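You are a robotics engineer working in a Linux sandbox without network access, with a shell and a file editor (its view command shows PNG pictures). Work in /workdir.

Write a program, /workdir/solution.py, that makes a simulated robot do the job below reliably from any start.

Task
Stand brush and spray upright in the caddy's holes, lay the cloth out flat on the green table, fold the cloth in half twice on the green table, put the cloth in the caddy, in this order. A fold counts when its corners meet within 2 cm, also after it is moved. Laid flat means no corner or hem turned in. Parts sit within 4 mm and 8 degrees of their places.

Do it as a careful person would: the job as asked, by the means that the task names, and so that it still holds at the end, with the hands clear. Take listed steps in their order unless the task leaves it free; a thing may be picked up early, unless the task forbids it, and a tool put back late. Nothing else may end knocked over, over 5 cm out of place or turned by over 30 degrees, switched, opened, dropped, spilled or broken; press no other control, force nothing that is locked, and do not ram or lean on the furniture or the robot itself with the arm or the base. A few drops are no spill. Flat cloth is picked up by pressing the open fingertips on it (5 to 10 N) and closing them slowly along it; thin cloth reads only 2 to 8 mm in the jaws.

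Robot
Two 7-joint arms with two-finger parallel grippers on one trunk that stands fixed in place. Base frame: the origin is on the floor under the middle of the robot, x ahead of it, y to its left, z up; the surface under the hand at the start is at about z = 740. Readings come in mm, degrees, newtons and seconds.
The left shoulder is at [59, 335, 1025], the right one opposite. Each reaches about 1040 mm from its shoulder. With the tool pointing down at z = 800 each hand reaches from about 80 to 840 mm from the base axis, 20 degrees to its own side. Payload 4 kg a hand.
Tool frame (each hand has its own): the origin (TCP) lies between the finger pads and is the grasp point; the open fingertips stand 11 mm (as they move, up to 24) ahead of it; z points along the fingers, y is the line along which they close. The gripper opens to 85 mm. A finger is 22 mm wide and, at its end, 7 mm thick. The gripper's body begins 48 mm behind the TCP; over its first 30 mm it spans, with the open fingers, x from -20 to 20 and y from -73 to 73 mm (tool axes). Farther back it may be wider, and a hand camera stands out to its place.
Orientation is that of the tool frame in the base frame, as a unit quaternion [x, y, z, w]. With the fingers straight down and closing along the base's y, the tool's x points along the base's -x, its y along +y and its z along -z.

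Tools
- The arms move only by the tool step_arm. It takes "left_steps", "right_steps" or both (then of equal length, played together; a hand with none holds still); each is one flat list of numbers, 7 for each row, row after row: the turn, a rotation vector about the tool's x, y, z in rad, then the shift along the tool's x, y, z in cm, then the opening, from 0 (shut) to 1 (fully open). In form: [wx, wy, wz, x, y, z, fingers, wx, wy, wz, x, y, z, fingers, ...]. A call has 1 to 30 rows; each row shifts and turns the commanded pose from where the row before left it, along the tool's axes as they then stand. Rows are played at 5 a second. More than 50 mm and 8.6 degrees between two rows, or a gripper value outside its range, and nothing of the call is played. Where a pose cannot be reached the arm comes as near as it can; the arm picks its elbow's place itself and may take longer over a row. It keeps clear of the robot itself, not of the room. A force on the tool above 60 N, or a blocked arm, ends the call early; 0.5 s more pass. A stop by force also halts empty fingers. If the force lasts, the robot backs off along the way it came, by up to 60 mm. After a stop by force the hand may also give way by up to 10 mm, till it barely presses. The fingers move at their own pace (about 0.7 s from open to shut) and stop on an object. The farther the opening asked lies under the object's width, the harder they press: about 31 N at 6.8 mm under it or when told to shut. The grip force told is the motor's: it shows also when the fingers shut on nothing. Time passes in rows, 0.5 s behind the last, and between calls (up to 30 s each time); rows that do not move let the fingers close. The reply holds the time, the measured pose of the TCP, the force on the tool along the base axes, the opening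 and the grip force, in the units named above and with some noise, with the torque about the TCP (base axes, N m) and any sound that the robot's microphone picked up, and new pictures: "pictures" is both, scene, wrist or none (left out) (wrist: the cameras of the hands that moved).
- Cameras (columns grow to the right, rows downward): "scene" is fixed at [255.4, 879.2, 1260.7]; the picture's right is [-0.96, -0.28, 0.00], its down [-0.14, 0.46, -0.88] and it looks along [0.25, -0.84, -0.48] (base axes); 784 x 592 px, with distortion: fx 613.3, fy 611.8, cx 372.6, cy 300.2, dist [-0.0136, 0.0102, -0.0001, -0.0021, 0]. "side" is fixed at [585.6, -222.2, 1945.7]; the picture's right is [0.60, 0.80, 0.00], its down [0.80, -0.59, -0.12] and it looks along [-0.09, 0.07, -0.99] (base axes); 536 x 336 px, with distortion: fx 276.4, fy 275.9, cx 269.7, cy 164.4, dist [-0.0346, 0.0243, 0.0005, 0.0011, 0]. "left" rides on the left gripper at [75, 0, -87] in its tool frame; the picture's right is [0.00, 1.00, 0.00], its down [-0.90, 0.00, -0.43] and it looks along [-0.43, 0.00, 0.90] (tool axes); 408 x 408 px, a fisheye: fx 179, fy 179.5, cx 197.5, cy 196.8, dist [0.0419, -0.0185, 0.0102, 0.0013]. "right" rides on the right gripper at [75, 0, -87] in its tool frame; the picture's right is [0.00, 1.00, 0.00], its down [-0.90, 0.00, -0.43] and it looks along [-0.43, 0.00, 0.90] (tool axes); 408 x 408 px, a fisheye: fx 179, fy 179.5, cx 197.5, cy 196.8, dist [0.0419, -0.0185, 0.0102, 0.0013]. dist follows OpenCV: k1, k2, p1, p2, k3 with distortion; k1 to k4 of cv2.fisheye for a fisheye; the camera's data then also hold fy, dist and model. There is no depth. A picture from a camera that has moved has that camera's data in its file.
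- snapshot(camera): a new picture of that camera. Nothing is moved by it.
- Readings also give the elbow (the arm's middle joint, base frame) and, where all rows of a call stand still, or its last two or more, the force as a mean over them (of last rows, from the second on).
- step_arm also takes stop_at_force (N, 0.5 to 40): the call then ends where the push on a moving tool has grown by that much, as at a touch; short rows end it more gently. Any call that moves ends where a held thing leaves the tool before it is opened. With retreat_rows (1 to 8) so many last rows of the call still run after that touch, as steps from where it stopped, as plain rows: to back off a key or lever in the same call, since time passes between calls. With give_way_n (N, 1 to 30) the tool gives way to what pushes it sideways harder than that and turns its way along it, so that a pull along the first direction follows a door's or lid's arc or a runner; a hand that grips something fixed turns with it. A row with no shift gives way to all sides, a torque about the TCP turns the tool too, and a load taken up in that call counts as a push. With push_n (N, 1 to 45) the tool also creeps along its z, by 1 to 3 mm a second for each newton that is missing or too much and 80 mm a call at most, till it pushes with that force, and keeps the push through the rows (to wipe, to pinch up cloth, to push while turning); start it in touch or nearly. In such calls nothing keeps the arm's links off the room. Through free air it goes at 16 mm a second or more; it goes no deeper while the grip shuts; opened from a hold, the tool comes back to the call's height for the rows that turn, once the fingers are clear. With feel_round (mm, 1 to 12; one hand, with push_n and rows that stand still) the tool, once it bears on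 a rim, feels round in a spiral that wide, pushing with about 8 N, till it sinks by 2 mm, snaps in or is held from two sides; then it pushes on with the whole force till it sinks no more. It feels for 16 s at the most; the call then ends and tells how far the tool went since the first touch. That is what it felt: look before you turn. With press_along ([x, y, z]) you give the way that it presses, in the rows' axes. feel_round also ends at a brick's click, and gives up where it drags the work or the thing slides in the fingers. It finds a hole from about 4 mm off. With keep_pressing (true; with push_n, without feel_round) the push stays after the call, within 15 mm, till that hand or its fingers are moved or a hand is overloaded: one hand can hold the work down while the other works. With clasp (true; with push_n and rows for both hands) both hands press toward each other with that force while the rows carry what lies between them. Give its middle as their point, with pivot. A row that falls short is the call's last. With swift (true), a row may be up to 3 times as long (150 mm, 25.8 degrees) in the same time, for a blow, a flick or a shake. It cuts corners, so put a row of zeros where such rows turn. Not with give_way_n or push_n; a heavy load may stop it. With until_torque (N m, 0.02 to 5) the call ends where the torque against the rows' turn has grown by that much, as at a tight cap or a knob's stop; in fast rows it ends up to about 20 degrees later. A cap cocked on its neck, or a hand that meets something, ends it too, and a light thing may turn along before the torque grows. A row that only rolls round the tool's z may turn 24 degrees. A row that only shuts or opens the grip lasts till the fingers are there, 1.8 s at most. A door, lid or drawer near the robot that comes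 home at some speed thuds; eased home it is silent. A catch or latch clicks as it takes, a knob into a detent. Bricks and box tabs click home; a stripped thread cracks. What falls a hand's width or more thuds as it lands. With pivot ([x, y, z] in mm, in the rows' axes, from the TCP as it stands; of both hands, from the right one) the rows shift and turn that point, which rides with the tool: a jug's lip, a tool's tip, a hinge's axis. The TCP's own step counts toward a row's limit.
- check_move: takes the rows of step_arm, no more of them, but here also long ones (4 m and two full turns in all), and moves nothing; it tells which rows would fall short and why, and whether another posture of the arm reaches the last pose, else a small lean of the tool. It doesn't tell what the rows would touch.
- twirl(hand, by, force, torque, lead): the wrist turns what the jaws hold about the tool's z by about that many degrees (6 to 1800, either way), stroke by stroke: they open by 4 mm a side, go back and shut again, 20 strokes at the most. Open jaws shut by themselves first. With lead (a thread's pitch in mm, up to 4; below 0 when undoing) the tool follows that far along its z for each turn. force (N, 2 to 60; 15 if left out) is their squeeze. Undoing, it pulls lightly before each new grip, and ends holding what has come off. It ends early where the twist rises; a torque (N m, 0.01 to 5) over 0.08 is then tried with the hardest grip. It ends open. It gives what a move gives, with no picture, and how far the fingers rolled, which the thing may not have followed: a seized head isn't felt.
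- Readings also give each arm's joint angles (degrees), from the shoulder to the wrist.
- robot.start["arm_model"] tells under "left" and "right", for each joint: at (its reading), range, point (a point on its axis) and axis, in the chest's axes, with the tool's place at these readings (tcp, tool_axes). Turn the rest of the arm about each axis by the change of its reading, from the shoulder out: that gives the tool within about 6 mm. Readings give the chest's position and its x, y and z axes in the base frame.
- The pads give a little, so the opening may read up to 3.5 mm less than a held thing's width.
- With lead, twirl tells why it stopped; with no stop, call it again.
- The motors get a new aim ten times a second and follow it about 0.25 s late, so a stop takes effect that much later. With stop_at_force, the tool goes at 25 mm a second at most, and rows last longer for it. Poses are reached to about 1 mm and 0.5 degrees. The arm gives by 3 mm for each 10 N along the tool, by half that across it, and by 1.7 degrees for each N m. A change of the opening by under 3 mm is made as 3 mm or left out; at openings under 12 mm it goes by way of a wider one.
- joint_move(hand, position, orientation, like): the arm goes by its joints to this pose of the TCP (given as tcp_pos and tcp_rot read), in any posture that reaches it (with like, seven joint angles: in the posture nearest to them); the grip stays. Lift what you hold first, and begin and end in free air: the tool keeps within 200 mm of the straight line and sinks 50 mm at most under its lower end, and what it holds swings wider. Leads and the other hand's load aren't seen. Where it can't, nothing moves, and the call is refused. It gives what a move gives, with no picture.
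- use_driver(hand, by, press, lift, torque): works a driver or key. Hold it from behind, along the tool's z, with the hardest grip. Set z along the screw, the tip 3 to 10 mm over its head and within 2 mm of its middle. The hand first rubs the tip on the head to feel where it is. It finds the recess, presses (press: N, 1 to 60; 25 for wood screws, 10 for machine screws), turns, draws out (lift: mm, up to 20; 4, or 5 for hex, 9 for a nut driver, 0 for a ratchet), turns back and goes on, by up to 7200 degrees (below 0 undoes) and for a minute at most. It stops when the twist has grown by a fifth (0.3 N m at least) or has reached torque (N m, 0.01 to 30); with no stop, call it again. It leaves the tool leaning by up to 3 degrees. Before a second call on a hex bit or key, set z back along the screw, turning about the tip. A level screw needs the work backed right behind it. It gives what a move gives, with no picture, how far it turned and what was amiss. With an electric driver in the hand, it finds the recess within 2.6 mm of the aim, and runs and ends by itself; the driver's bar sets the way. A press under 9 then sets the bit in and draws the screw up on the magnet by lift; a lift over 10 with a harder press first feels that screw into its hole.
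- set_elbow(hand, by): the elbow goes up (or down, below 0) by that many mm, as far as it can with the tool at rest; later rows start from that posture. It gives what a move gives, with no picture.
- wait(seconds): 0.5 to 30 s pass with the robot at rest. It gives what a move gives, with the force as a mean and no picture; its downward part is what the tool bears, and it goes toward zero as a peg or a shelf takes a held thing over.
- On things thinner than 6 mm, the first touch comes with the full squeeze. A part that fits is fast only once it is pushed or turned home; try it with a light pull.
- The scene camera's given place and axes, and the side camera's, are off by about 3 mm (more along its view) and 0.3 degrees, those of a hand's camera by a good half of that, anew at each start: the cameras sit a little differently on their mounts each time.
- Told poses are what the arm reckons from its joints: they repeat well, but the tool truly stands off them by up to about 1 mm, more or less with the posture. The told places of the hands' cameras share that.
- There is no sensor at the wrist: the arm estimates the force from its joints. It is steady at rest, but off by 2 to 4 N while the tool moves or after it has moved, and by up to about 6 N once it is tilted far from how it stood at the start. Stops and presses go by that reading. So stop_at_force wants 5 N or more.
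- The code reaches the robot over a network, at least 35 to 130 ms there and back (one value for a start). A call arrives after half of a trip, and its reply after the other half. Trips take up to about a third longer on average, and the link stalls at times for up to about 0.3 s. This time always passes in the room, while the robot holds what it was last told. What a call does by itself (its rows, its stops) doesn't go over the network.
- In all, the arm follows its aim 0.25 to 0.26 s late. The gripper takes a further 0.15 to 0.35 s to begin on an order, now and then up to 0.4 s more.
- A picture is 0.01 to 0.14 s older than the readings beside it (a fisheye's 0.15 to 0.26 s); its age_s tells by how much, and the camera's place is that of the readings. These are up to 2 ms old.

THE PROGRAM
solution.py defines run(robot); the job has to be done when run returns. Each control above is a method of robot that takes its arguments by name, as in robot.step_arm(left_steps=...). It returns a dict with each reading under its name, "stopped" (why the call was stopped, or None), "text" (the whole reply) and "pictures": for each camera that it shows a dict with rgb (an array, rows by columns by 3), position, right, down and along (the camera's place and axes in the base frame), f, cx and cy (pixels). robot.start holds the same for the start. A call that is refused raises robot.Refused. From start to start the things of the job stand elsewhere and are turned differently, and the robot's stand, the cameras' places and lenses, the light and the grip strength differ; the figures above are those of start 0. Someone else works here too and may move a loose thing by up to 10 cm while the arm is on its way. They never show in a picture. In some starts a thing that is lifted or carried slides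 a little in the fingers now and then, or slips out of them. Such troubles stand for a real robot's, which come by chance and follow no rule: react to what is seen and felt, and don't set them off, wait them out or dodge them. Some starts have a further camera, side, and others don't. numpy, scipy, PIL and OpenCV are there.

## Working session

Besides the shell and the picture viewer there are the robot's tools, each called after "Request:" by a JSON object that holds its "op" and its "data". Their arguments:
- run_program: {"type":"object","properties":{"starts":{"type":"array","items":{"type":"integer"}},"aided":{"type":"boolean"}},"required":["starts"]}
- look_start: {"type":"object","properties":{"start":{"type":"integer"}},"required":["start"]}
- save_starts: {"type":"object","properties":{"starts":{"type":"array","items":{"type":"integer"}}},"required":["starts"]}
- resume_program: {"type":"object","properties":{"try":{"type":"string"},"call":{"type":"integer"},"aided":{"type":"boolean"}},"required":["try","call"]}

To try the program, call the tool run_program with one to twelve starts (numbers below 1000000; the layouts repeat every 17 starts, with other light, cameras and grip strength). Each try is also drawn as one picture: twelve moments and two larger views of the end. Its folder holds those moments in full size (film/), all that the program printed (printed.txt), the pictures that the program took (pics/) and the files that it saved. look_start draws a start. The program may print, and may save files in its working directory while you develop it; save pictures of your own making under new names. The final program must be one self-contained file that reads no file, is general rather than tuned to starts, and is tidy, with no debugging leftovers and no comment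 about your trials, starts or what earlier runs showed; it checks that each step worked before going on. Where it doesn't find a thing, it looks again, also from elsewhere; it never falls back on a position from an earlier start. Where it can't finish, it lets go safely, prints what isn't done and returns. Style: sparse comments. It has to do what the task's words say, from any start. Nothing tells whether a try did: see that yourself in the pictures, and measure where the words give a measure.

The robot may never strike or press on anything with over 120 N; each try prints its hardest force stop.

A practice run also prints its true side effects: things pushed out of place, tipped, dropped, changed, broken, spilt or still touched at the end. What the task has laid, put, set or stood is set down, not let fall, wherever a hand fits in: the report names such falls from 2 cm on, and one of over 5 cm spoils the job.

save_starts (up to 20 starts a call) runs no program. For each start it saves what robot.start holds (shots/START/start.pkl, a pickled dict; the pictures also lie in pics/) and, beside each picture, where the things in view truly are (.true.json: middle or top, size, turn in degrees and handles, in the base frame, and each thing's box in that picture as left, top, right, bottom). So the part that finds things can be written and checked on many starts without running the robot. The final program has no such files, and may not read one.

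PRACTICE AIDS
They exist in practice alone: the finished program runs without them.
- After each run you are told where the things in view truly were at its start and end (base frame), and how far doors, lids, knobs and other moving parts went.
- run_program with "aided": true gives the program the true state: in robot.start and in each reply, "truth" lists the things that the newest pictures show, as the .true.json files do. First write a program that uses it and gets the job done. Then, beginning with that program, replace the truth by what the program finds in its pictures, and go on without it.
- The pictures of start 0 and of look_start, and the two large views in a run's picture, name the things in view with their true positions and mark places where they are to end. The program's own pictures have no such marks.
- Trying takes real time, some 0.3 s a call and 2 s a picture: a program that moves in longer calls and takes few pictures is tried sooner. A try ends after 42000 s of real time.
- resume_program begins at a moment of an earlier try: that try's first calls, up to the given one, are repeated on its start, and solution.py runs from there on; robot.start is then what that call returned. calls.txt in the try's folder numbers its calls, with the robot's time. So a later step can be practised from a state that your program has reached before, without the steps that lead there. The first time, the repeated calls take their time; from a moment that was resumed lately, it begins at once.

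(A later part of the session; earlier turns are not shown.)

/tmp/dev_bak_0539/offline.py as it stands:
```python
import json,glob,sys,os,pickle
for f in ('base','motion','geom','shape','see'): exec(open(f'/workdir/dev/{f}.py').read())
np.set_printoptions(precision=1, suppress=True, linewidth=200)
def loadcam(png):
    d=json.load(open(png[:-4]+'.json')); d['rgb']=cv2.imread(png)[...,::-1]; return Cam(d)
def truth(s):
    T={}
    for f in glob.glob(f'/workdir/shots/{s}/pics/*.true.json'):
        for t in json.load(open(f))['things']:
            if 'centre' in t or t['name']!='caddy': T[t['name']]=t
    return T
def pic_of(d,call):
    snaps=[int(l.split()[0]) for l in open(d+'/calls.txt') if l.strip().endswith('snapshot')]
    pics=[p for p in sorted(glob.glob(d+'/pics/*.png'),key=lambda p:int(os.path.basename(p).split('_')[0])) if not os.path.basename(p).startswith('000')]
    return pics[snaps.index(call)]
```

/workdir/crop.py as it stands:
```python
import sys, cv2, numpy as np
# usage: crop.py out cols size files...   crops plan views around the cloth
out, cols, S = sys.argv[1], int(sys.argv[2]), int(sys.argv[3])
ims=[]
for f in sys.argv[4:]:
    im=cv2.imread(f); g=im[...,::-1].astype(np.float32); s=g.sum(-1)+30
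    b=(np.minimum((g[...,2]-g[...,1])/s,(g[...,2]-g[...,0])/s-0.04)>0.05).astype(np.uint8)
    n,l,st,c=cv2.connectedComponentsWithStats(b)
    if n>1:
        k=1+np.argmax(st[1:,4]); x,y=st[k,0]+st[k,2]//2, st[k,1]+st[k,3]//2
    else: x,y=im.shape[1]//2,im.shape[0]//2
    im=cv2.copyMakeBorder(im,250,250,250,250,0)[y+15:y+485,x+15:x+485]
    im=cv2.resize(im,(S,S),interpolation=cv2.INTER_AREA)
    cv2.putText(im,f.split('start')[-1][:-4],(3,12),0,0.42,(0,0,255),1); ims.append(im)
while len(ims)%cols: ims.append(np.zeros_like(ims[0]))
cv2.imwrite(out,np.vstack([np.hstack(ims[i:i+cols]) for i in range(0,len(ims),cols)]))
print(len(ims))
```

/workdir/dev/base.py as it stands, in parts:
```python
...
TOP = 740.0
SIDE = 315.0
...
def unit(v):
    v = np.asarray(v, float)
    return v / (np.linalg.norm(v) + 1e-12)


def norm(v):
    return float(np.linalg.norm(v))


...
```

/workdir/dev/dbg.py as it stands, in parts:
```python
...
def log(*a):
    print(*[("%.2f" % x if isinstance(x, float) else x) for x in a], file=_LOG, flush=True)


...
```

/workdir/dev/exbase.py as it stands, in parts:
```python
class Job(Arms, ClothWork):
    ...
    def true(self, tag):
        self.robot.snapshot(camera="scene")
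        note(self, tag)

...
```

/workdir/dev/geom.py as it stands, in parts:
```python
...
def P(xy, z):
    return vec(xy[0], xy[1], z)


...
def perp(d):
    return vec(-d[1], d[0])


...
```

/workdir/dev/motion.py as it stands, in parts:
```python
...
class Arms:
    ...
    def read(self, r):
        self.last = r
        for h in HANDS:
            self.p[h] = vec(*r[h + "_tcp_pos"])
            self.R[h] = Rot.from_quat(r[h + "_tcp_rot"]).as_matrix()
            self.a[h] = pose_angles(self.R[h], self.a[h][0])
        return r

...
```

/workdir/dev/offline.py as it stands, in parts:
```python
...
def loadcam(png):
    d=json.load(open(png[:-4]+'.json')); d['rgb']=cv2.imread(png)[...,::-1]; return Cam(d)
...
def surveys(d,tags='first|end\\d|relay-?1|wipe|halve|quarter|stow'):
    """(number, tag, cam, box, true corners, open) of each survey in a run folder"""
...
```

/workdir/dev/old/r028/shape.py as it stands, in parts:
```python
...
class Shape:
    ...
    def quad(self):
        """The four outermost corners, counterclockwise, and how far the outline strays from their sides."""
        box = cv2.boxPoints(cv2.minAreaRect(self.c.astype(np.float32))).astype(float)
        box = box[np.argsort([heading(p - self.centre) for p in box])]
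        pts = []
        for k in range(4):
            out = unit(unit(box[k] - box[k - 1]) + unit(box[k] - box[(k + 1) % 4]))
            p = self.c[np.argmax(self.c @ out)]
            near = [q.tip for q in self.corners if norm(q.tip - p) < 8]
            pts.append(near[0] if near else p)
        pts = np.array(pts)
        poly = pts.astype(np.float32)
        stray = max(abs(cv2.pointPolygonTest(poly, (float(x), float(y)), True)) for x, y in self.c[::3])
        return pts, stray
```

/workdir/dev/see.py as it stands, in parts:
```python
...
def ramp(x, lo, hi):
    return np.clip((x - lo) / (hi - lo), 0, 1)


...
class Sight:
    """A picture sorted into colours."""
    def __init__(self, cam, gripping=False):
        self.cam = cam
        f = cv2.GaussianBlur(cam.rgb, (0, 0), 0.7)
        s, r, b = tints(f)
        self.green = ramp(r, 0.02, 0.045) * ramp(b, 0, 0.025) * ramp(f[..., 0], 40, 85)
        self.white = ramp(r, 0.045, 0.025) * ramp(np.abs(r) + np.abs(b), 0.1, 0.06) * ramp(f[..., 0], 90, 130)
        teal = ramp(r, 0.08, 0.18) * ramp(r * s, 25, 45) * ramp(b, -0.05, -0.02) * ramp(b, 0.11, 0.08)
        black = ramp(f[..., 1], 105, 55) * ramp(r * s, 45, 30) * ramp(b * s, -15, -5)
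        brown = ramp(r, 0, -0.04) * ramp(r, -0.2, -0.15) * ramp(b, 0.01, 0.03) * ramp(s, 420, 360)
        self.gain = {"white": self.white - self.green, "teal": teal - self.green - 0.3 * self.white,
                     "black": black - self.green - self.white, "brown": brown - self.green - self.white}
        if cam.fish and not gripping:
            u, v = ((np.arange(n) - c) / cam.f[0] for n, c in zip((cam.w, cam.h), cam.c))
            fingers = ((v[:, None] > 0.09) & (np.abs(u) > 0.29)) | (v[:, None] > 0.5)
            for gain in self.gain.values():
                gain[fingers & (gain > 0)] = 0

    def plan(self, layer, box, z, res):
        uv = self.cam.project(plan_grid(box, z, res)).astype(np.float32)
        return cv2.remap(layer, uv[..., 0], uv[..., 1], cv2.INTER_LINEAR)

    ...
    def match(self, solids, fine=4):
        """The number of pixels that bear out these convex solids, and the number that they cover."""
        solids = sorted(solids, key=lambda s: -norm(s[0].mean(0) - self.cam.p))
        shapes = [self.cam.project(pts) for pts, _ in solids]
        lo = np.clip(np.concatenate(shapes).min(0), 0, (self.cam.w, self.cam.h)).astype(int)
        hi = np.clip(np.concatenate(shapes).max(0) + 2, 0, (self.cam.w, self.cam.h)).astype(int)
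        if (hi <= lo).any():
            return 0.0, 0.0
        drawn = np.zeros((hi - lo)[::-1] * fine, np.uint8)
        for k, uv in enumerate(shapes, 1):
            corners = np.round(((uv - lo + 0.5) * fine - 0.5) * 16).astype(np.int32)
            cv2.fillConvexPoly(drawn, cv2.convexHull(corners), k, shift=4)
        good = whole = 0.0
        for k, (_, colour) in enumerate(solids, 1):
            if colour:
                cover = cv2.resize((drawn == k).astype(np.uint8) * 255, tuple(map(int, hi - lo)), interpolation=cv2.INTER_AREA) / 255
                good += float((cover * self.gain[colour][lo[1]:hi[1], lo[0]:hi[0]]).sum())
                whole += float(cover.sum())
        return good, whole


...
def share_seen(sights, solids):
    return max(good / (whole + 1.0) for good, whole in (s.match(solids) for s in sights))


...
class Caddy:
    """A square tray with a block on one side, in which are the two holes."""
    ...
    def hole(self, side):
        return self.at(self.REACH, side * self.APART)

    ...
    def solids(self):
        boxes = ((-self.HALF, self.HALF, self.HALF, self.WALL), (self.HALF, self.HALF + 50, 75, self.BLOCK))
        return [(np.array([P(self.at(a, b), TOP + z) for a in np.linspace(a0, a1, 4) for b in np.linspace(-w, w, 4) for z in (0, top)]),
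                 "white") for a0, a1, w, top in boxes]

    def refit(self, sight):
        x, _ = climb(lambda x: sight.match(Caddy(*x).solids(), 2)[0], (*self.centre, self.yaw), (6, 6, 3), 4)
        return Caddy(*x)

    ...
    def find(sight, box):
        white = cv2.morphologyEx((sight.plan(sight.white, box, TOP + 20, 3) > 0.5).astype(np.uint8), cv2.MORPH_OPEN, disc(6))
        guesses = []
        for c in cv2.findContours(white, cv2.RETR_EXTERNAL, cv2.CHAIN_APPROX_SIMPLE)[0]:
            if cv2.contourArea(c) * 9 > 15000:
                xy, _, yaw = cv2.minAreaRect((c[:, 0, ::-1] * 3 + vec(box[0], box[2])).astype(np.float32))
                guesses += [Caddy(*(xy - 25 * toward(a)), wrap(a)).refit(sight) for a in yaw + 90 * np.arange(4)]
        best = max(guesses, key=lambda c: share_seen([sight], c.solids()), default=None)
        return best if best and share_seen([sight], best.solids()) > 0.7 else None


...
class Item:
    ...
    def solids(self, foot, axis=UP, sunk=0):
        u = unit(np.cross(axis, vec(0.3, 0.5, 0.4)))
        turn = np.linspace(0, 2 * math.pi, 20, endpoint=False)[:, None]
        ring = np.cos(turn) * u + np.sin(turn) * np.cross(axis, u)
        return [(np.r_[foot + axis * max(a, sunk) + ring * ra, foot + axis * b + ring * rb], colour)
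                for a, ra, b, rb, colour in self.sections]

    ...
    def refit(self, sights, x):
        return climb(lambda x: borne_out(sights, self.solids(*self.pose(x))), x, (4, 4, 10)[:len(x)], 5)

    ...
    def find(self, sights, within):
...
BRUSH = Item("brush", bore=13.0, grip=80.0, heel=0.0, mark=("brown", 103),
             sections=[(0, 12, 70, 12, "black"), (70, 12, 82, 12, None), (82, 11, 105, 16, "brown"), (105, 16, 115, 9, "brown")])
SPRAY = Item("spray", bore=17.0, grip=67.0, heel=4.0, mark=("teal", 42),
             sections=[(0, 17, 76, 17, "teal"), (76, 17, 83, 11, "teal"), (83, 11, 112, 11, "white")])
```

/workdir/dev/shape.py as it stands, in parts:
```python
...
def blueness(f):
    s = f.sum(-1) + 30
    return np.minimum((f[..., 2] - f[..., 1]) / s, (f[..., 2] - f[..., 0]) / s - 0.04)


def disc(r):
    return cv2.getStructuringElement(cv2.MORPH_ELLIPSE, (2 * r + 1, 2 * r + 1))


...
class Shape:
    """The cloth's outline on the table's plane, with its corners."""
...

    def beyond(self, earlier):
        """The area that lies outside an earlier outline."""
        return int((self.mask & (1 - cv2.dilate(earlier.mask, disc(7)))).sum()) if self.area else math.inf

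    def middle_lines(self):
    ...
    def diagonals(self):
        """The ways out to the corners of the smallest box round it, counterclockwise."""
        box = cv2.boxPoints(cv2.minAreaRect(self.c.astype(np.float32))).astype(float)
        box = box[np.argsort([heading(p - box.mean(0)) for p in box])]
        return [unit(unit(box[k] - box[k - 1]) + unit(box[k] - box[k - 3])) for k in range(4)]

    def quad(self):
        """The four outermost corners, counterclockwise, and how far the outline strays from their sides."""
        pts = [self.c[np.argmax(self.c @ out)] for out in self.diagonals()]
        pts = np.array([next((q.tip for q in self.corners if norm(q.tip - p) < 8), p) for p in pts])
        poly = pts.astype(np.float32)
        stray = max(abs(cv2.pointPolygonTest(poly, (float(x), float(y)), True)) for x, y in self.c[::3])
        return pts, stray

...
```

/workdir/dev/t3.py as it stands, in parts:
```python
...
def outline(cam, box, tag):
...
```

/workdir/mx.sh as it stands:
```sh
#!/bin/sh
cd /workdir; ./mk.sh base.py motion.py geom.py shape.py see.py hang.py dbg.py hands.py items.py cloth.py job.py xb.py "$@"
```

```bash
cd /workdir; python3 - <<'E'
import re,glob
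for f in sorted(glob.glob('runs/030_start*/log.txt')+glob.glob('runs/028_start*/log.txt')):
    L=open(f).read().split('\n'); out=[]
    tag=''
    for i,l in enumerate(L):
        if l.startswith('=='): tag=l.split()[2]
        if 'pinched' in l:
            prev=[x for x in L[max(0,i-3):i] if x.startswith('  #')]
            wg=lambda x:'/'.join('%s:%d'%(a,float(b)) for a,b in re.findall(r' w(\S+) g(\S+)',x))
            k=max(j for j,x in enumerate(prev) if 'push_n' in x) if any('push_n' in x for x in prev) else 0
            out.append(tag[:4]+' '+'>'.join(wg(x) for x in prev[k:])+' => '+(wg(L[i+1]) if L[i+1].startswith('  #') else ''))
    print(f[5:16]); print('   '+'\n   '.join(out))
E
python3 - <<'E'
import json,glob
for k in range(17):
    T={t['name']:t for f in glob.glob(f'/workdir/shots/{k}/pics/*.true.json') for t in json.load(open(f))['things']}
    print(k,T['green table']['top'][:2],end='; ')
E
```

```text
028_start36
   firs 9.2:1>4.4:16 => 4.4:17/85.3:0
   tent 9.9:0>2.7:8 => 1.7:27/2.7:8
   rela 10.5:4/8.8:1>3.7:7/2.4:26>3.7:7/2.4:27 => 3.1:6/2.4:26
   rela 10.5:3/9.2:1>2.4:11/2.4:11 => 2.4:11/2.4:12
   rela 9.5:4/10.5:1>4.4:16/3.7:27 => 3.7:26/3.7:26
   rela 11.6:6/10.5:6>4.1:27/4.1:27 => 3.7:26/4.1:26
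   firs 9.5:1>2.0:9 => 83.3:0/2.0:9
   tent 9.2:0>2.7:26 => 2.7:26/1.7:26
   firs 10.5:1>2.7:7>2.7:7 => 2.7:7/84.7:0
   tent 9.5:1>3.1:27 => 3.1:26/2.4:10
028_start37
   firs 9.2:3>4.1:16 => 3.5:15/85.3:0
   tent 8.9:1>1.1:9 => 1.1:9/1.9:24
   rela 11.6:5/10.5:0>9.7:25/2.7:5>9.7:24/2.7:5 => 9.7:25/2.7:5
   rela 11.9:8/10.8:9>10.0:25/9.7:19 => 9.7:24/4.3:7
   rela 9.7:1/11.1:3>2.7:11/2.7:6>2.7:12/2.7:5 => 2.7:12/2.7:5
   rela 11.1:2/9.2:2>3.5:8/2.7:11 => 3.5:8/2.7:10
   firs 9.2:0>2.4:10 => 85.3:0/2.4:10
   tent 8.9:1>0.0:2>0.0:3 => 25.9:0/25.9:0
   firs 9.7:0>3.5:24 => 3.5:25/84.8:0
   tent 9.7:1>2.4:9 => 0.0:0/1.6:24
028_start38
   firs 11.3:3>4.1:23 => 3.5:22/85.3:0
   tent 9.3:1>2.3:8 => 2.3:4/2.3:8
   firs 9.3:0>2.3:9 => 85.3:0/2.3:9
   tent 10.4:2>3.5:9 => 2.3:22/3.2:8
   rela 10.7:1/9.6:1>2.9:4/3.2:22>2.9:4/3.2:22 => 2.9:4/3.2:23
   rela 10.4:1/9.9:2>2.9:4/2.9:6>2.9:5/2.9:6 => 2.9:5/2.9:6
   rela 9.6:2/9.6:1>2.3:22/2.9:9 => 2.3:22/2.3:9
   rela 10.4:2/9.9:3>3.2:6/2.9:7>2.9:6/2.9:6 => 2.9:6/2.9:7
   firs 9.6:0>2.9:10 => 83.2:0/2.9:9
   tent 9.9:1>2.3:8 => 1.7:22/2.0:7
028_start39
   firs 10.4:2>3.2:8 => 3.2:8/85.3:0
   tent 9.6:2>2.3:9 => 2.3:8/2.0:22
   firs 8.1:0>0.0:18 => 26.1:0
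   rela 9.6:2/8.7:1>2.9:9/2.3:10 => 2.9:9/2.9:10
   rela 8.7:0/9.3:3>3.5:22/2.9:9 => 3.5:22/2.9:9
   firs 9.6:2>4.3:14 => 4.3:13/79.2:0
   tent 8.4:3>2.3:15 => 4.3:19/3.2:18
   firs 9.9:3>2.9:8 => 85.3:0/2.3:7
   tent 8.4:1>3.2:15 => 2.0:22/3.2:15
   firs 8.7:2>3.5:14 => 85.3:0/3.5:14
   tent 8.4:0>3.2:15 => 2.0:21/3.2:14
   firs 9.9:3>3.2:7>3.2:7 => 3.2:7/85.3:0
   tent 8.4:1>2.9:14 => 2.9:14/2.0:3
028_start40
   firs 10.5:4>4.1:33 => 4.1:34/85.3:0
   firs 7.3:2>3.5:31 => 3.5:31/85.3:0
   tent 8.1:1>2.4:21 => 2.4:22/1.6:34
   rela 7.3:0/10.5:12>2.7:27/8.1:33 => 2.7:27/2.7:14
   rela 7.6:2/8.9:2>2.4:24/2.4:17 => 2.4:24/2.4:16
   rela 8.1:1/8.4:1>2.7:22/2.4:34 => 2.7:22/2.4:33
   rela 9.2:1/9.2:27>2.4:17/8.9:34 => 2.4:17/8.9:33
   firs 8.1:0>2.4:22 => 85.3:0/2.4:22
   tent 8.1:1>2.4:21 => 1.6:30/2.4:21
   firs 7.6:0>2.7:24 => 2.7:25/85.3:0
   tent 8.1:2>2.4:22 => 2.4:23/2.7:33
028_start41
   firs 8.4:3>3.2:23 => 3.2:23/85.2:0
   tent 8.4:0>1.6:16 => 1.6:15/2.0:33
   firs 8.8:0>2.4:17 => 2.4:17/85.2:0
   tent 10.0:1>2.4:11 => 2.4:10/2.8:3
   rela 9.2:3/9.6:1>2.4:13/3.2:12 => 2.4:14/3.2:12
   rela 8.4:2/7.6:1>3.6:20/2.4:23 => 2.0:15/2.4:23
   rela 9.6:3/9.2:5>2.4:13/6.0:23 => 2.4:14/3.2:14
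   rela 8.8:1/11.2:12>2.8:32/9.2:32 => 2.4:33/8.8:32
   firs 9.6:0>2.8:11 => 2.8:11/79.2:0
   tent 8.8:0>2.4:14 => 2.0:13/1.6:33
   firs 8.8:0>2.8:14 => 85.2:0/2.4:15
   tent 8.4:1>2.0:17 => 2.0:32/2.0:17
028_start42
   firs 9.9:4>4.4:18 => 3.1:30/85.3:0
   tent 9.5:2>2.4:11 => 1.7:31/2.4:10
   rela 10.5:2/9.9:2>2.7:7/2.4:12>2.7:7/2.4:11 => 2.7:7/2.4:11
   rela 8.5:0/9.5:1>2.4:30/2.7:10 => 2.4:30/2.7:10
   rela 9.2:0/10.5:2>2.7:13/2.7:9 => 2.4:12/2.7:9
   rela 9.5:1/9.9:6>3.1:31/5.4:18 => 2.0:31/2.4:9
   firs 9.2:0>2.4:9 => 83.6:0/2.0:8
   tent 9.9:1>2.7:10 => 1.7:30/2.7:10
   rela 9.5:1/11.2:6>2.4:12/8.5:30 => 2.4:12/8.5:30
   rela 9.5:0/8.5:1>2.7:10/2.4:30 => 2.7:10/2.4:30
028_start43
   firs 9.9:3>4.3:12 => 3.6:20/85.1:0
   tent 9.6:4>4.0:15 => 2.0:19/4.3:15
   rela 9.2:4/8.9:2>2.3:8/2.3:19 => 2.3:9/2.3:19
   rela 7.9:1/7.6:0>2.3:13/2.6:15 => 2.3:12/2.6:15
   rela 7.6:3/7.9:4>2.3:19/2.6:18 => 2.3:19/2.6:18
   rela 8.9:1/8.9:0>2.3:10/2.6:9 => 2.3:9/2.6:9
   firs 8.2:1>2.3:12 => 2.3:13/79.2:0
   tent 7.6:0>2.6:15 => 2.6:15/1.7:19
   rela 9.6:5/8.9:1>5.0:12/2.3:20 => 2.6:19/2.3:20
   rela 8.9:2/9.6:4>2.3:11/3.3:19 => 2.3:12/2.6:19
   firs 8.2:1>2.0:19 => 85.1:0/2.0:20
   tent 7.3:1>2.3:17 => 1.7:19/2.3:17
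028_start44
   
028_start45
   firs 9.2:9>6.4:2>6.0:2 => 3.6:23/85.2:0
   tent 7.2:0>1.2:16 => 0.8:15/2.0:22
   firs 10.4:7>5.2:15 => 85.2:0/3.6:22
   tent 7.6:2>2.0:17 => 1.6:22/2.0:16
   firs 8.8:1>2.4:11 => 2.4:12/84.8:0
   tent 7.6:1>2.8:18 => 2.4:19/1.2:22
   rela 9.2:1/8.8:2>3.2:11/2.4:10 => 2.8:11/2.4:10
   rela 9.2:2/9.2:4>2.8:9/2.8:23 => 2.8:9/2.8:22
   firs 8.0:0>2.8:16 => 2.8:15/84.8:0
   tent 5.6:2>2.4:22 => 2.4:22/2.0:22
   rela 8.8:1/10.4:1>2.8:11/2.8:5>2.8:11/2.8:4 => 2.8:11/2.8:5
028_start51
   firs 10.4:2>4.4:30 => 4.4:31/85.2:0
   tent 9.6:2>2.4:11 => 1.6:31/2.4:10
   firs 10.0:0>2.8:6>2.8:6 => 85.2:0/2.8:7
   tent 10.0:0>2.4:6>2.4:7 => 1.6:30/2.4:6
   firs 9.2:0>2.4:13 => 85.2:0/2.4:12
   tent 10.4:1>2.8:5>2.8:6 => 1.6:30/2.4:5
   rela 10.4:2/6.4:1>2.4:8/2.4:29 => 2.4:8/2.4:30
   rela 10.4:0/10.4:1>2.8:7/2.8:6>2.8:6/2.8:6 => 2.8:7/2.8:6
   rela 10.8:1/10.8:1>2.4:4/2.8:5>2.4:4/2.8:5 => 2.4:4/2.8:6
   rela 10.0:1/10.4:1>2.4:9/2.8:6>2.4:10/2.8:6 => 2.4:10/2.8:7
028_start52
   firs 9.1:2>3.6:19 => 3.1:32/85.3:0
   tent 8.3:0>2.1:17 => 2.1:17/2.1:31
   rela 9.9:2/10.4:1>2.9:10/2.9:7>2.9:11/2.9:8 => 2.9:10/2.9:7
   rela 11.2:4/11.2:7>7.3:31/8.8:31 => 6.5:31/8.8:32
   rela 9.1:0/8.8:2>2.9:14/2.3:15 => 2.9:14/2.3:15
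   rela 11.2:5/9.9:5>7.5:32/2.9:10 => 7.5:31/2.9:10
   firs 8.1:0>3.1:21 => 3.1:21/85.3:0
   tent 8.1:1>1.6:18 => 1.6:18/2.1:32
   firs 9.6:2>2.3:12 => 1.3:8/85.3:0
   firs 10.4:10>6.0:24 => 85.3:0/4.7:21
   tent 9.9:1>2.3:9 => 2.3:9/2.1:32
030_start53
   firs 10.4:0>4.3:13 => 4.3:13/85.1:0
   tent 6.8:2>2.3:36 => 2.3:16/2.3:36
   firs 7.2:2>2.9:35 => 85.1:0/2.9:34
   tent 8.8:0>1.6:18 => 1.6:18/2.3:39
030_start54
   firs 10.5:6>6.1:16 => 4.1:23/85.3:0
   tent 8.5:1>2.4:13 => 1.7:23/2.4:13
   rela 9.5:5/8.2:2>2.7:23/2.4:16 => 2.4:23/2.4:16
030_start55
   firs 8.5:2>3.2:23 => 3.2:22/85.2:0
   tent 8.8:1>2.8:32 => 2.8:33/2.0:32
   firs 7.2:1>3.5:30 => 3.5:30/85.2:0
   tent 9.5:2>2.8:16 => 2.5:15/2.0:10
   rela 8.5:4/8.8:1>2.5:22/2.5:16 => 2.5:23/2.5:15
030_start56
   firs 10.8:2>4.8:30 => 4.8:31/85.2:0
   tent 9.3:1>2.4:13 => 2.1:29/2.4:13
   firs 9.6:0>2.7:11 => 85.2:0/2.7:11
   tent 9.3:0>2.1:9 => 1.5:31/1.5:9
030_start57
   firs 9.1:2>4.3:14 => 4.3:14/85.2:0
   tent 10.3:0>1.9:3>1.9:4 => 1.2:2/2.4:19
   firs 10.3:1>1.9:6>1.9:6 => 85.2:0/1.9:6
   firs 9.6:0>2.4:6>2.4:7 => 2.4:7/85.2:0
   tent 9.6:1>2.9:8 => 2.4:7/1.9:19
030_start58
   firs 9.9:4>3.7:37 => 3.7:38/85.3:0
   tent 9.2:0>2.4:15 => 1.7:37/2.4:16
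030_start59
   firs 10.7:4>3.0:10 => 3.0:10/85.1:0
   tent 8.9:1>1.5:15 => 0.0:4/1.5:31
   firs 9.6:1>3.0:32 => 85.1:0/3.0:31
   tent 10.0:1>2.2:8 => 2.2:8/1.5:31
   halv 8.9:1/10.4:3>2.2:15/3.3:8 => 2.2:14/3.3:7
030_start60
   firs 9.3:1>3.9:14 => 3.9:14/84.9:0
   tent 9.3:0>2.7:21 => 2.1:21/2.7:21
   halv 8.7:2/8.4:0>2.7:10/2.4:22 => 2.7:10/2.4:21
   quar 10.8:0/11.7:3>4.5:22/3.9:21 => 3.9:21/3.9:21
   stow 14.1:2>3.9:6>3.9:6 => 3.9:6
030_start61
   firs 9.7:2>4.9:17 => 4.3:16/85.3:0
   tent 9.2:0>2.4:11 => 2.4:11/1.6:25
   halv 9.7:1/9.2:2>2.7:11/2.4:11 => 2.7:11/2.4:11
   firs 8.4:1>2.7:17 => 2.7:17/73.2:0
   tent 9.2:1>2.4:10 => 2.4:9/1.6:25
030_start62
   firs 9.1:1>2.8:13 => 2.4:13/85.0:0
   tent 9.4:0>2.4:11 => 2.4:11/2.1:26
   rela 9.4:1/9.1:1>2.8:12/2.4:14 => 2.8:12/2.4:14
   rela 9.4:1/8.8:0>2.4:13/2.4:15 => 2.4:13/2.4:15
030_start63
   firs 8.4:7>7.3:5>7.3:5 => 6.4:2/85.1:0
   tent 8.8:1>2.4:26 => 2.4:25/2.4:26
   halv 8.4:2/8.4:2>2.4:25/2.4:25 => 2.4:25/2.4:26
   quar 9.7:0/11.7:3>3.5:26/8.8:26 => 3.5:25/2.9:10
030_start64
   firs 10.5:10>8.4:4>8.4:4 => 4.5:22/84.7:0
   tent 9.4:1>2.4:9 => 2.8:7/2.4:10
   firs 9.4:0>3.1:10 => 84.7:0/3.1:10
   tent 10.1:1>2.8:8 => 2.1:24/2.1:7
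   rela 11.2:4/9.4:0>9.1:24/2.4:9 => 2.8:10/2.4:10
0 [535.0, -40.0]; 1 [585.0, 10.0]; 2 [535.0, -40.0]; 3 [585.0, -40.0]; 4 [585.0, -40.0]; 5 [535.0, -140.0]; 6 [535.0, -40.0]; 7 [585.0, -40.0]; 8 [535.0, -40.0]; 9 [535.0, -40.0]; 10 [535.0, -40.0]; 11 [635.0, -90.0]; 12 [535.0, -40.0]; 13 [585.0, -90.0]; 14 [535.0, -90.0]; 15 [535.0, 10.0]; 16 [585.0, -90.0]; 
```

```bash
cd /workdir; python3 - <<'E'
import re,glob,numpy as np
np.set_printoptions(precision=1,suppress=True)
for f in sorted(glob.glob('runs/030_start*/log.txt'))+['runs/022_start24/log.txt']:
    L=open(f).read().split('\n')
    for i,l in enumerate(L):
        if l.startswith('==') and ' halve ' in l:
            j=next((j for j in range(i+1,len(L)) if L[j].startswith('==')),None)
            if not j: continue
            blk=L[i:j]
            pk=[k for k,x in enumerate(blk) if 'pinched' in x]
            if not pk: continue
            tc=lambda x:np.array(eval(re.search(r'true (\[.*\]\])',x).group(1)),float)
            c0,c1=tc(l),tc(L[j])
            print(f); print(' before',c0[:,:2].tolist(),'\n',blk[1][:260])
            for x in blk[2:pk[0]]:
                if x.startswith('  #'): print('   ',re.findall(r'\| (\w) (\[.*?\])',x))
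            print(' after',c1.tolist())
E
```

```text
runs/030_start59/log.txt
 before [[628.0, -166.0], [321.0, -186.0], [297.0, 123.0], [607.0, 140.0]] 
      area 1.046 whole True [[ 318.6 -185.1] a80 r[309, 309] b2.8 w0.69] [[ 625.3 -161.6] a92 r[309, 309] b3.0 w0.88] [[603.  143.3] a92 r[309, 309] b1.1 w0.96] [[295.4 126.2] a87 r[309, 309] b3.4 w0.86]
    [('l', '[450.1, 121.9, 871.6]'), ('r', '[470.6, -157.9, 871.9]')]
    [('l', '[450.0, 123.9, 765.3]'), ('r', '[470.3, -159.5, 766.2]')]
    [('l', '[451.3, 122.7, 765.3]'), ('r', '[471.4, -158.7, 765.8]')]
    [('l', '[450.8, 123.8, 765.3]'), ('r', '[471.3, -158.9, 768.4]')]
 after [[302.0, -171.0, 742.0], [295.0, -169.0, 749.0], [279.0, 147.0, 742.0], [283.0, 141.0, 741.0]]
runs/030_start60/log.txt
 before [[326.0, 210.0], [273.0, -99.0], [568.0, -153.0], [632.0, 151.0]] 
      area 1.065 whole True [[276.6 -97. ] a97 r[309, 309] b2.0 w0.77] [[ 572.6 -157.3] a88 r[309, 305] b2.3 w0.96] [[632. 148.] a94 r[309, 309] b1.6 w0.92] [[327.9 209.5] a87 r[309, 309] b2.5 w0.94]
    [('l', '[477.5, 165.9, 872.6]'), ('r', '[426.9, -113.8, 871.9]')]
    [('l', '[477.8, 166.6, 766.3]'), ('r', '[427.1, -115.7, 766.0]')]
    [('l', '[478.4, 165.8, 765.6]'), ('r', '[427.3, -115.5, 765.1]')]
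    [('l', '[477.7, 166.2, 765.7]'), ('r', '[426.8, -115.9, 765.3]')]
 after [[284.0, 160.0, 744.0], [286.0, -156.0, 742.0], [290.0, -160.0, 741.0], [288.0, 157.0, 742.0]]
runs/030_start61/log.txt
 before [[249.0, 167.0], [561.0, 153.0], [553.0, -157.0], [243.0, -145.0]] 
      area 1.072 whole True [[ 244.9 -143.3] a92 r[309, 309] b2.5 w0.93] [[ 553.3 -158.9] a94 r[45, 309] b3.5 w0.57] [[561.7 154.5] a91 r[309, 309] b2.4 w0.95] [[254.4 165.6] a88 r[309, 309] b0.9 w0.99]
    [('l', '[407.5, 145.6, 872.3]'), ('r', '[399.9, -139.6, 872.3]')]
    [('l', '[407.5, 144.5, 765.9]'), ('r', '[399.3, -140.3, 766.0]')]
    [('l', '[408.3, 144.9, 765.8]'), ('r', '[400.9, -139.3, 765.9]')]
    [('l', '[407.1, 145.0, 766.3]'), ('r', '[399.1, -140.1, 767.2]')]
 after [[280.0, 164.0, 748.0], [287.0, 159.0, 742.0], [281.0, -154.0, 741.0], [279.0, -150.0, 744.0]]
runs/030_start63/log.txt
 before [[614.0, 140.0], [591.0, -168.0], [277.0, -152.0], [313.0, 162.0]] 
      area 1.050 whole True [[ 279. -148.] a90 r[309, 309] b2.9 w0.93] [[ 589.8 -165.1] a89 r[309, 309] b2.9 w0.92] [[613.  141.1] a85 r[305, 309] b3.4 w0.83] [[313.2 161.1] a95 r[309, 305] b1.9 w0.85]
    [('l', '[463.4, 136.4, 872.2]'), ('r', '[435.3, -144.7, 870.7]')]
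    [('l', '[461.3, 136.5, 766.0]'), ('r', '[435.0, -143.8, 766.6]')]
    [('l', '[462.4, 136.2, 765.6]'), ('r', '[436.3, -142.8, 765.9]')]
    [('l', '[461.7, 136.7, 765.5]'), ('r', '[435.3, -144.2, 766.4]')]
 after [[283.0, 159.0, 743.0], [283.0, -155.0, 741.0], [279.0, -162.0, 741.0], [285.0, 153.0, 747.0]]
runs/022_start24/log.txt
 before [[720.0, 157.0], [722.0, -158.0], [417.0, -161.0], [414.0, 154.0]] 
      area 1.069 whole True [[ 417.4 -157.5] a90 r[309, 309] b1.7 w0.99] [[ 722.  -156.2] a87 r[309, 309] b3.2 w0.88] [[721.3 160.6] a87 r[309, 309] b2.7 w0.94] [[419.6 157.6] a91 r[309, 309] b3.0 w0.90]
    [('l', '[570.1, 144.4, 872.6]'), ('r', '[569.6, -143.7, 872.4]')]
    [('l', '[570.0, 144.6, 765.5]'), ('r', '[569.8, -142.8, 765.6]')]
    [('l', '[571.1, 143.7, 765.9]'), ('r', '[570.8, -142.6, 765.9]')]
    [('l', '[570.3, 144.3, 765.8]'), ('r', '[570.1, -142.7, 765.9]')]
 after [[336.0, 156.0, 741.0], [337.0, -162.0, 741.0], [342.0, -163.0, 747.0], [338.0, 153.0, 743.0]]
```

```bash
cd /workdir/dev; mkdir -p old/r030; cp *.py old/r030/; python3 - <<'E'
import re
def sub(f,a,b,n=1):
    s=open(f).read(); assert s.count(a)>=1,(f,a); open(f,'w').write(s.replace(a,b) if n==0 else s.replace(a,b,n))

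# caddy with the cloth in it
sub('see.py','''        if cam.fish and not gripping:''','''        self.bare = ramp(blueness(f), 0.06, 0.03)
        if cam.fish and not gripping:''')
sub('see.py','''and the number that they cover."""''','''and the number that they cover where no cloth is."""''')
sub('see.py','''                whole += float(cover.sum())''','''                whole += float((cover * self.bare[lo[1]:hi[1], lo[0]:hi[0]]).sum())''')
sub('see.py','''        white = cv2.morphologyEx((sight.plan(sight.white, box, TOP + 20, 3) > 0.5).astype(np.uint8), cv2.MORPH_OPEN, disc(6))
''','''        white = ndimage.binary_fill_holes(sight.plan(sight.white, box, TOP + 20, 3) > 0.5)
        white = cv2.morphologyEx(white.astype(np.uint8), cv2.MORPH_OPEN, disc(6))
''')

# corners of the quad
sub('shape.py','''        pts = [self.c[np.argmax(self.c @ out)] for out in self.diagonals()]
        pts = np.array([next((q.tip for q in self.corners if norm(q.tip - p) < 8), p) for p in pts])
''','''        pts = []
        for out in self.diagonals():
            p = self.c[np.argmax(self.c @ out)]
            near = self.c[np.linalg.norm(self.c - p, axis=1) < 22]
            boxed = sum(d * (near @ d).max() for d in (unit(out + perp(out)), unit(out - perp(out))))
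            pts.append(next((q.tip for q in self.corners if norm(q.tip - p) < 8 and q.angle < 108 and q.blunt < 7), boxed))
        pts = np.array(pts)
''')
sub('shape.py','''    def beyond(self, earlier):
        """The area that lies outside an earlier outline."""
        return int((self.mask & (1 - cv2.dilate(earlier.mask, disc(7)))).sum()) if self.area else math.inf
''','''    def beyond(self, earlier, around):
        """The area near a place that lies outside an earlier outline."""
        if not self.area:
            return math.inf
        outside = np.argwhere(self.mask > cv2.dilate(earlier.mask, disc(11))) + self.origin
        return int((np.linalg.norm(outside - around, axis=1) < 190).sum())
''')
E
python3 - <<'E'
exec(open('/workdir/dev/offline.py').read())
d='/workdir/runs/030_start60/pics/'
for f in ('177_right','178_right','180_right','181_left','182_scene','184_right','188_right','033_right'):
    s=Sight(loadcam(d+f+'.png'))
    c0=Caddy(345,-330,0); c=c0.refit(s); g=Caddy.find(s,(185,885,-480,400))
    sh=[share_seen([s],it.solids(P(c.hole(sd),TOP+4),sunk=30)) for it,sd in ((BRUSH,1),(SPRAY,-1))]
    print(f,'share %.2f %.2f'%(share_seen([s],c0.solids()),share_seen([s],c.solids())),c.centre,'%.1f'%c.yaw,g and (g.centre,round(g.yaw,1)),np.round(sh,2).tolist())
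import itertools
for r in sorted(glob.glob('/workdir/runs/030_start*'))+['/workdir/runs/022_start24']:
    try: it=list(surveys(r))
    except Exception as e: print(r,e); continue
    for n,tag,pic,box,tc,op in it:
        if 0.2<op<0.56 and np.sort([norm(tc[i]-tc[j]) for i in range(4) for j in range(i)])[1]<25:
            s=Shape(loadcam(pic),box,TOP+(3 if op>0.4 else 6)); q,st=s.quad()
            print(r[-7:],n,tag,'%.3f'%(s.area/SIDE**2),np.sort(np.linalg.norm(q-np.roll(q,1,0),axis=1)),'%.1f'%st)
E
```

```text
177_right share 0.88 0.90 [ 347.2 -327.8] 0.0 (array([ 346.8, -327.8]), np.float64(0.0)) [0.4, 0.61]
178_right share 0.88 0.90 [ 346.5 -327.8] 0.0 (array([ 346.8, -327.8]), np.float64(0.0)) [0.39, 0.62]
180_right share 0.79 0.85 [ 349.5 -334.5] 0.0 (array([ 349.8, -334.5]), np.float64(0.0)) [0.37, 0.39]
181_left share 0.47 0.47 [ 345.  -329.2] 0.4 None [0.36, -0.16]
182_scene share 0.67 0.73 [ 338.2 -327. ] 0.0 (array([ 338.5, -326.2]), np.float64(0.4)) [0.54, 0.67]
184_right share 0.72 0.77 [ 348.8 -333.8] 0.0 (array([ 348.2, -333.8]), np.float64(0.0)) [0.41, 0.53]
188_right share 0.84 0.90 [ 348.8 -333.8] 0.0 (array([ 349. , -333.8]), np.float64(0.0)) [0.25, 0.42]
033_right share 0.54 0.58 [ 339. -330.] 0.0 None [0.52, -0.24]
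start59 20 end0 0.483 [138.2 156.8 314.7 318.7] 8.1
start60 14 quarter 0.495 [154.  156.2 317.2 319.9] 5.7
start60 15 stow 0.254 [156.7 157.8 158.3 160.6] 2.2
start60 17 end4 0.252 [147.5 156.1 156.2 164.2] 10.0
start61 09 first 0.494 [155.2 157.1 317.5 320.3] 7.1
start63 17 quarter 0.495 [149.6 156.4 314.6 319. ] 6.0
start63 18 end0 0.276 [151.5 154.3 156.3 170. ] 35.7
/workdir/runs/022_start24 'NoneType' object has no attribute 'group'
```

```bash
cd /workdir; python3 crop.py /tmp/a.png 3 470 runs/030_start59/20_end0.png runs/030_start53/11_wipe.png runs/030_start53/20_end0.png runs/030_start64/14_wipe.png runs/030_start64/16_end0.png runs/030_start54/07_wipe.png
```

```text
6
```

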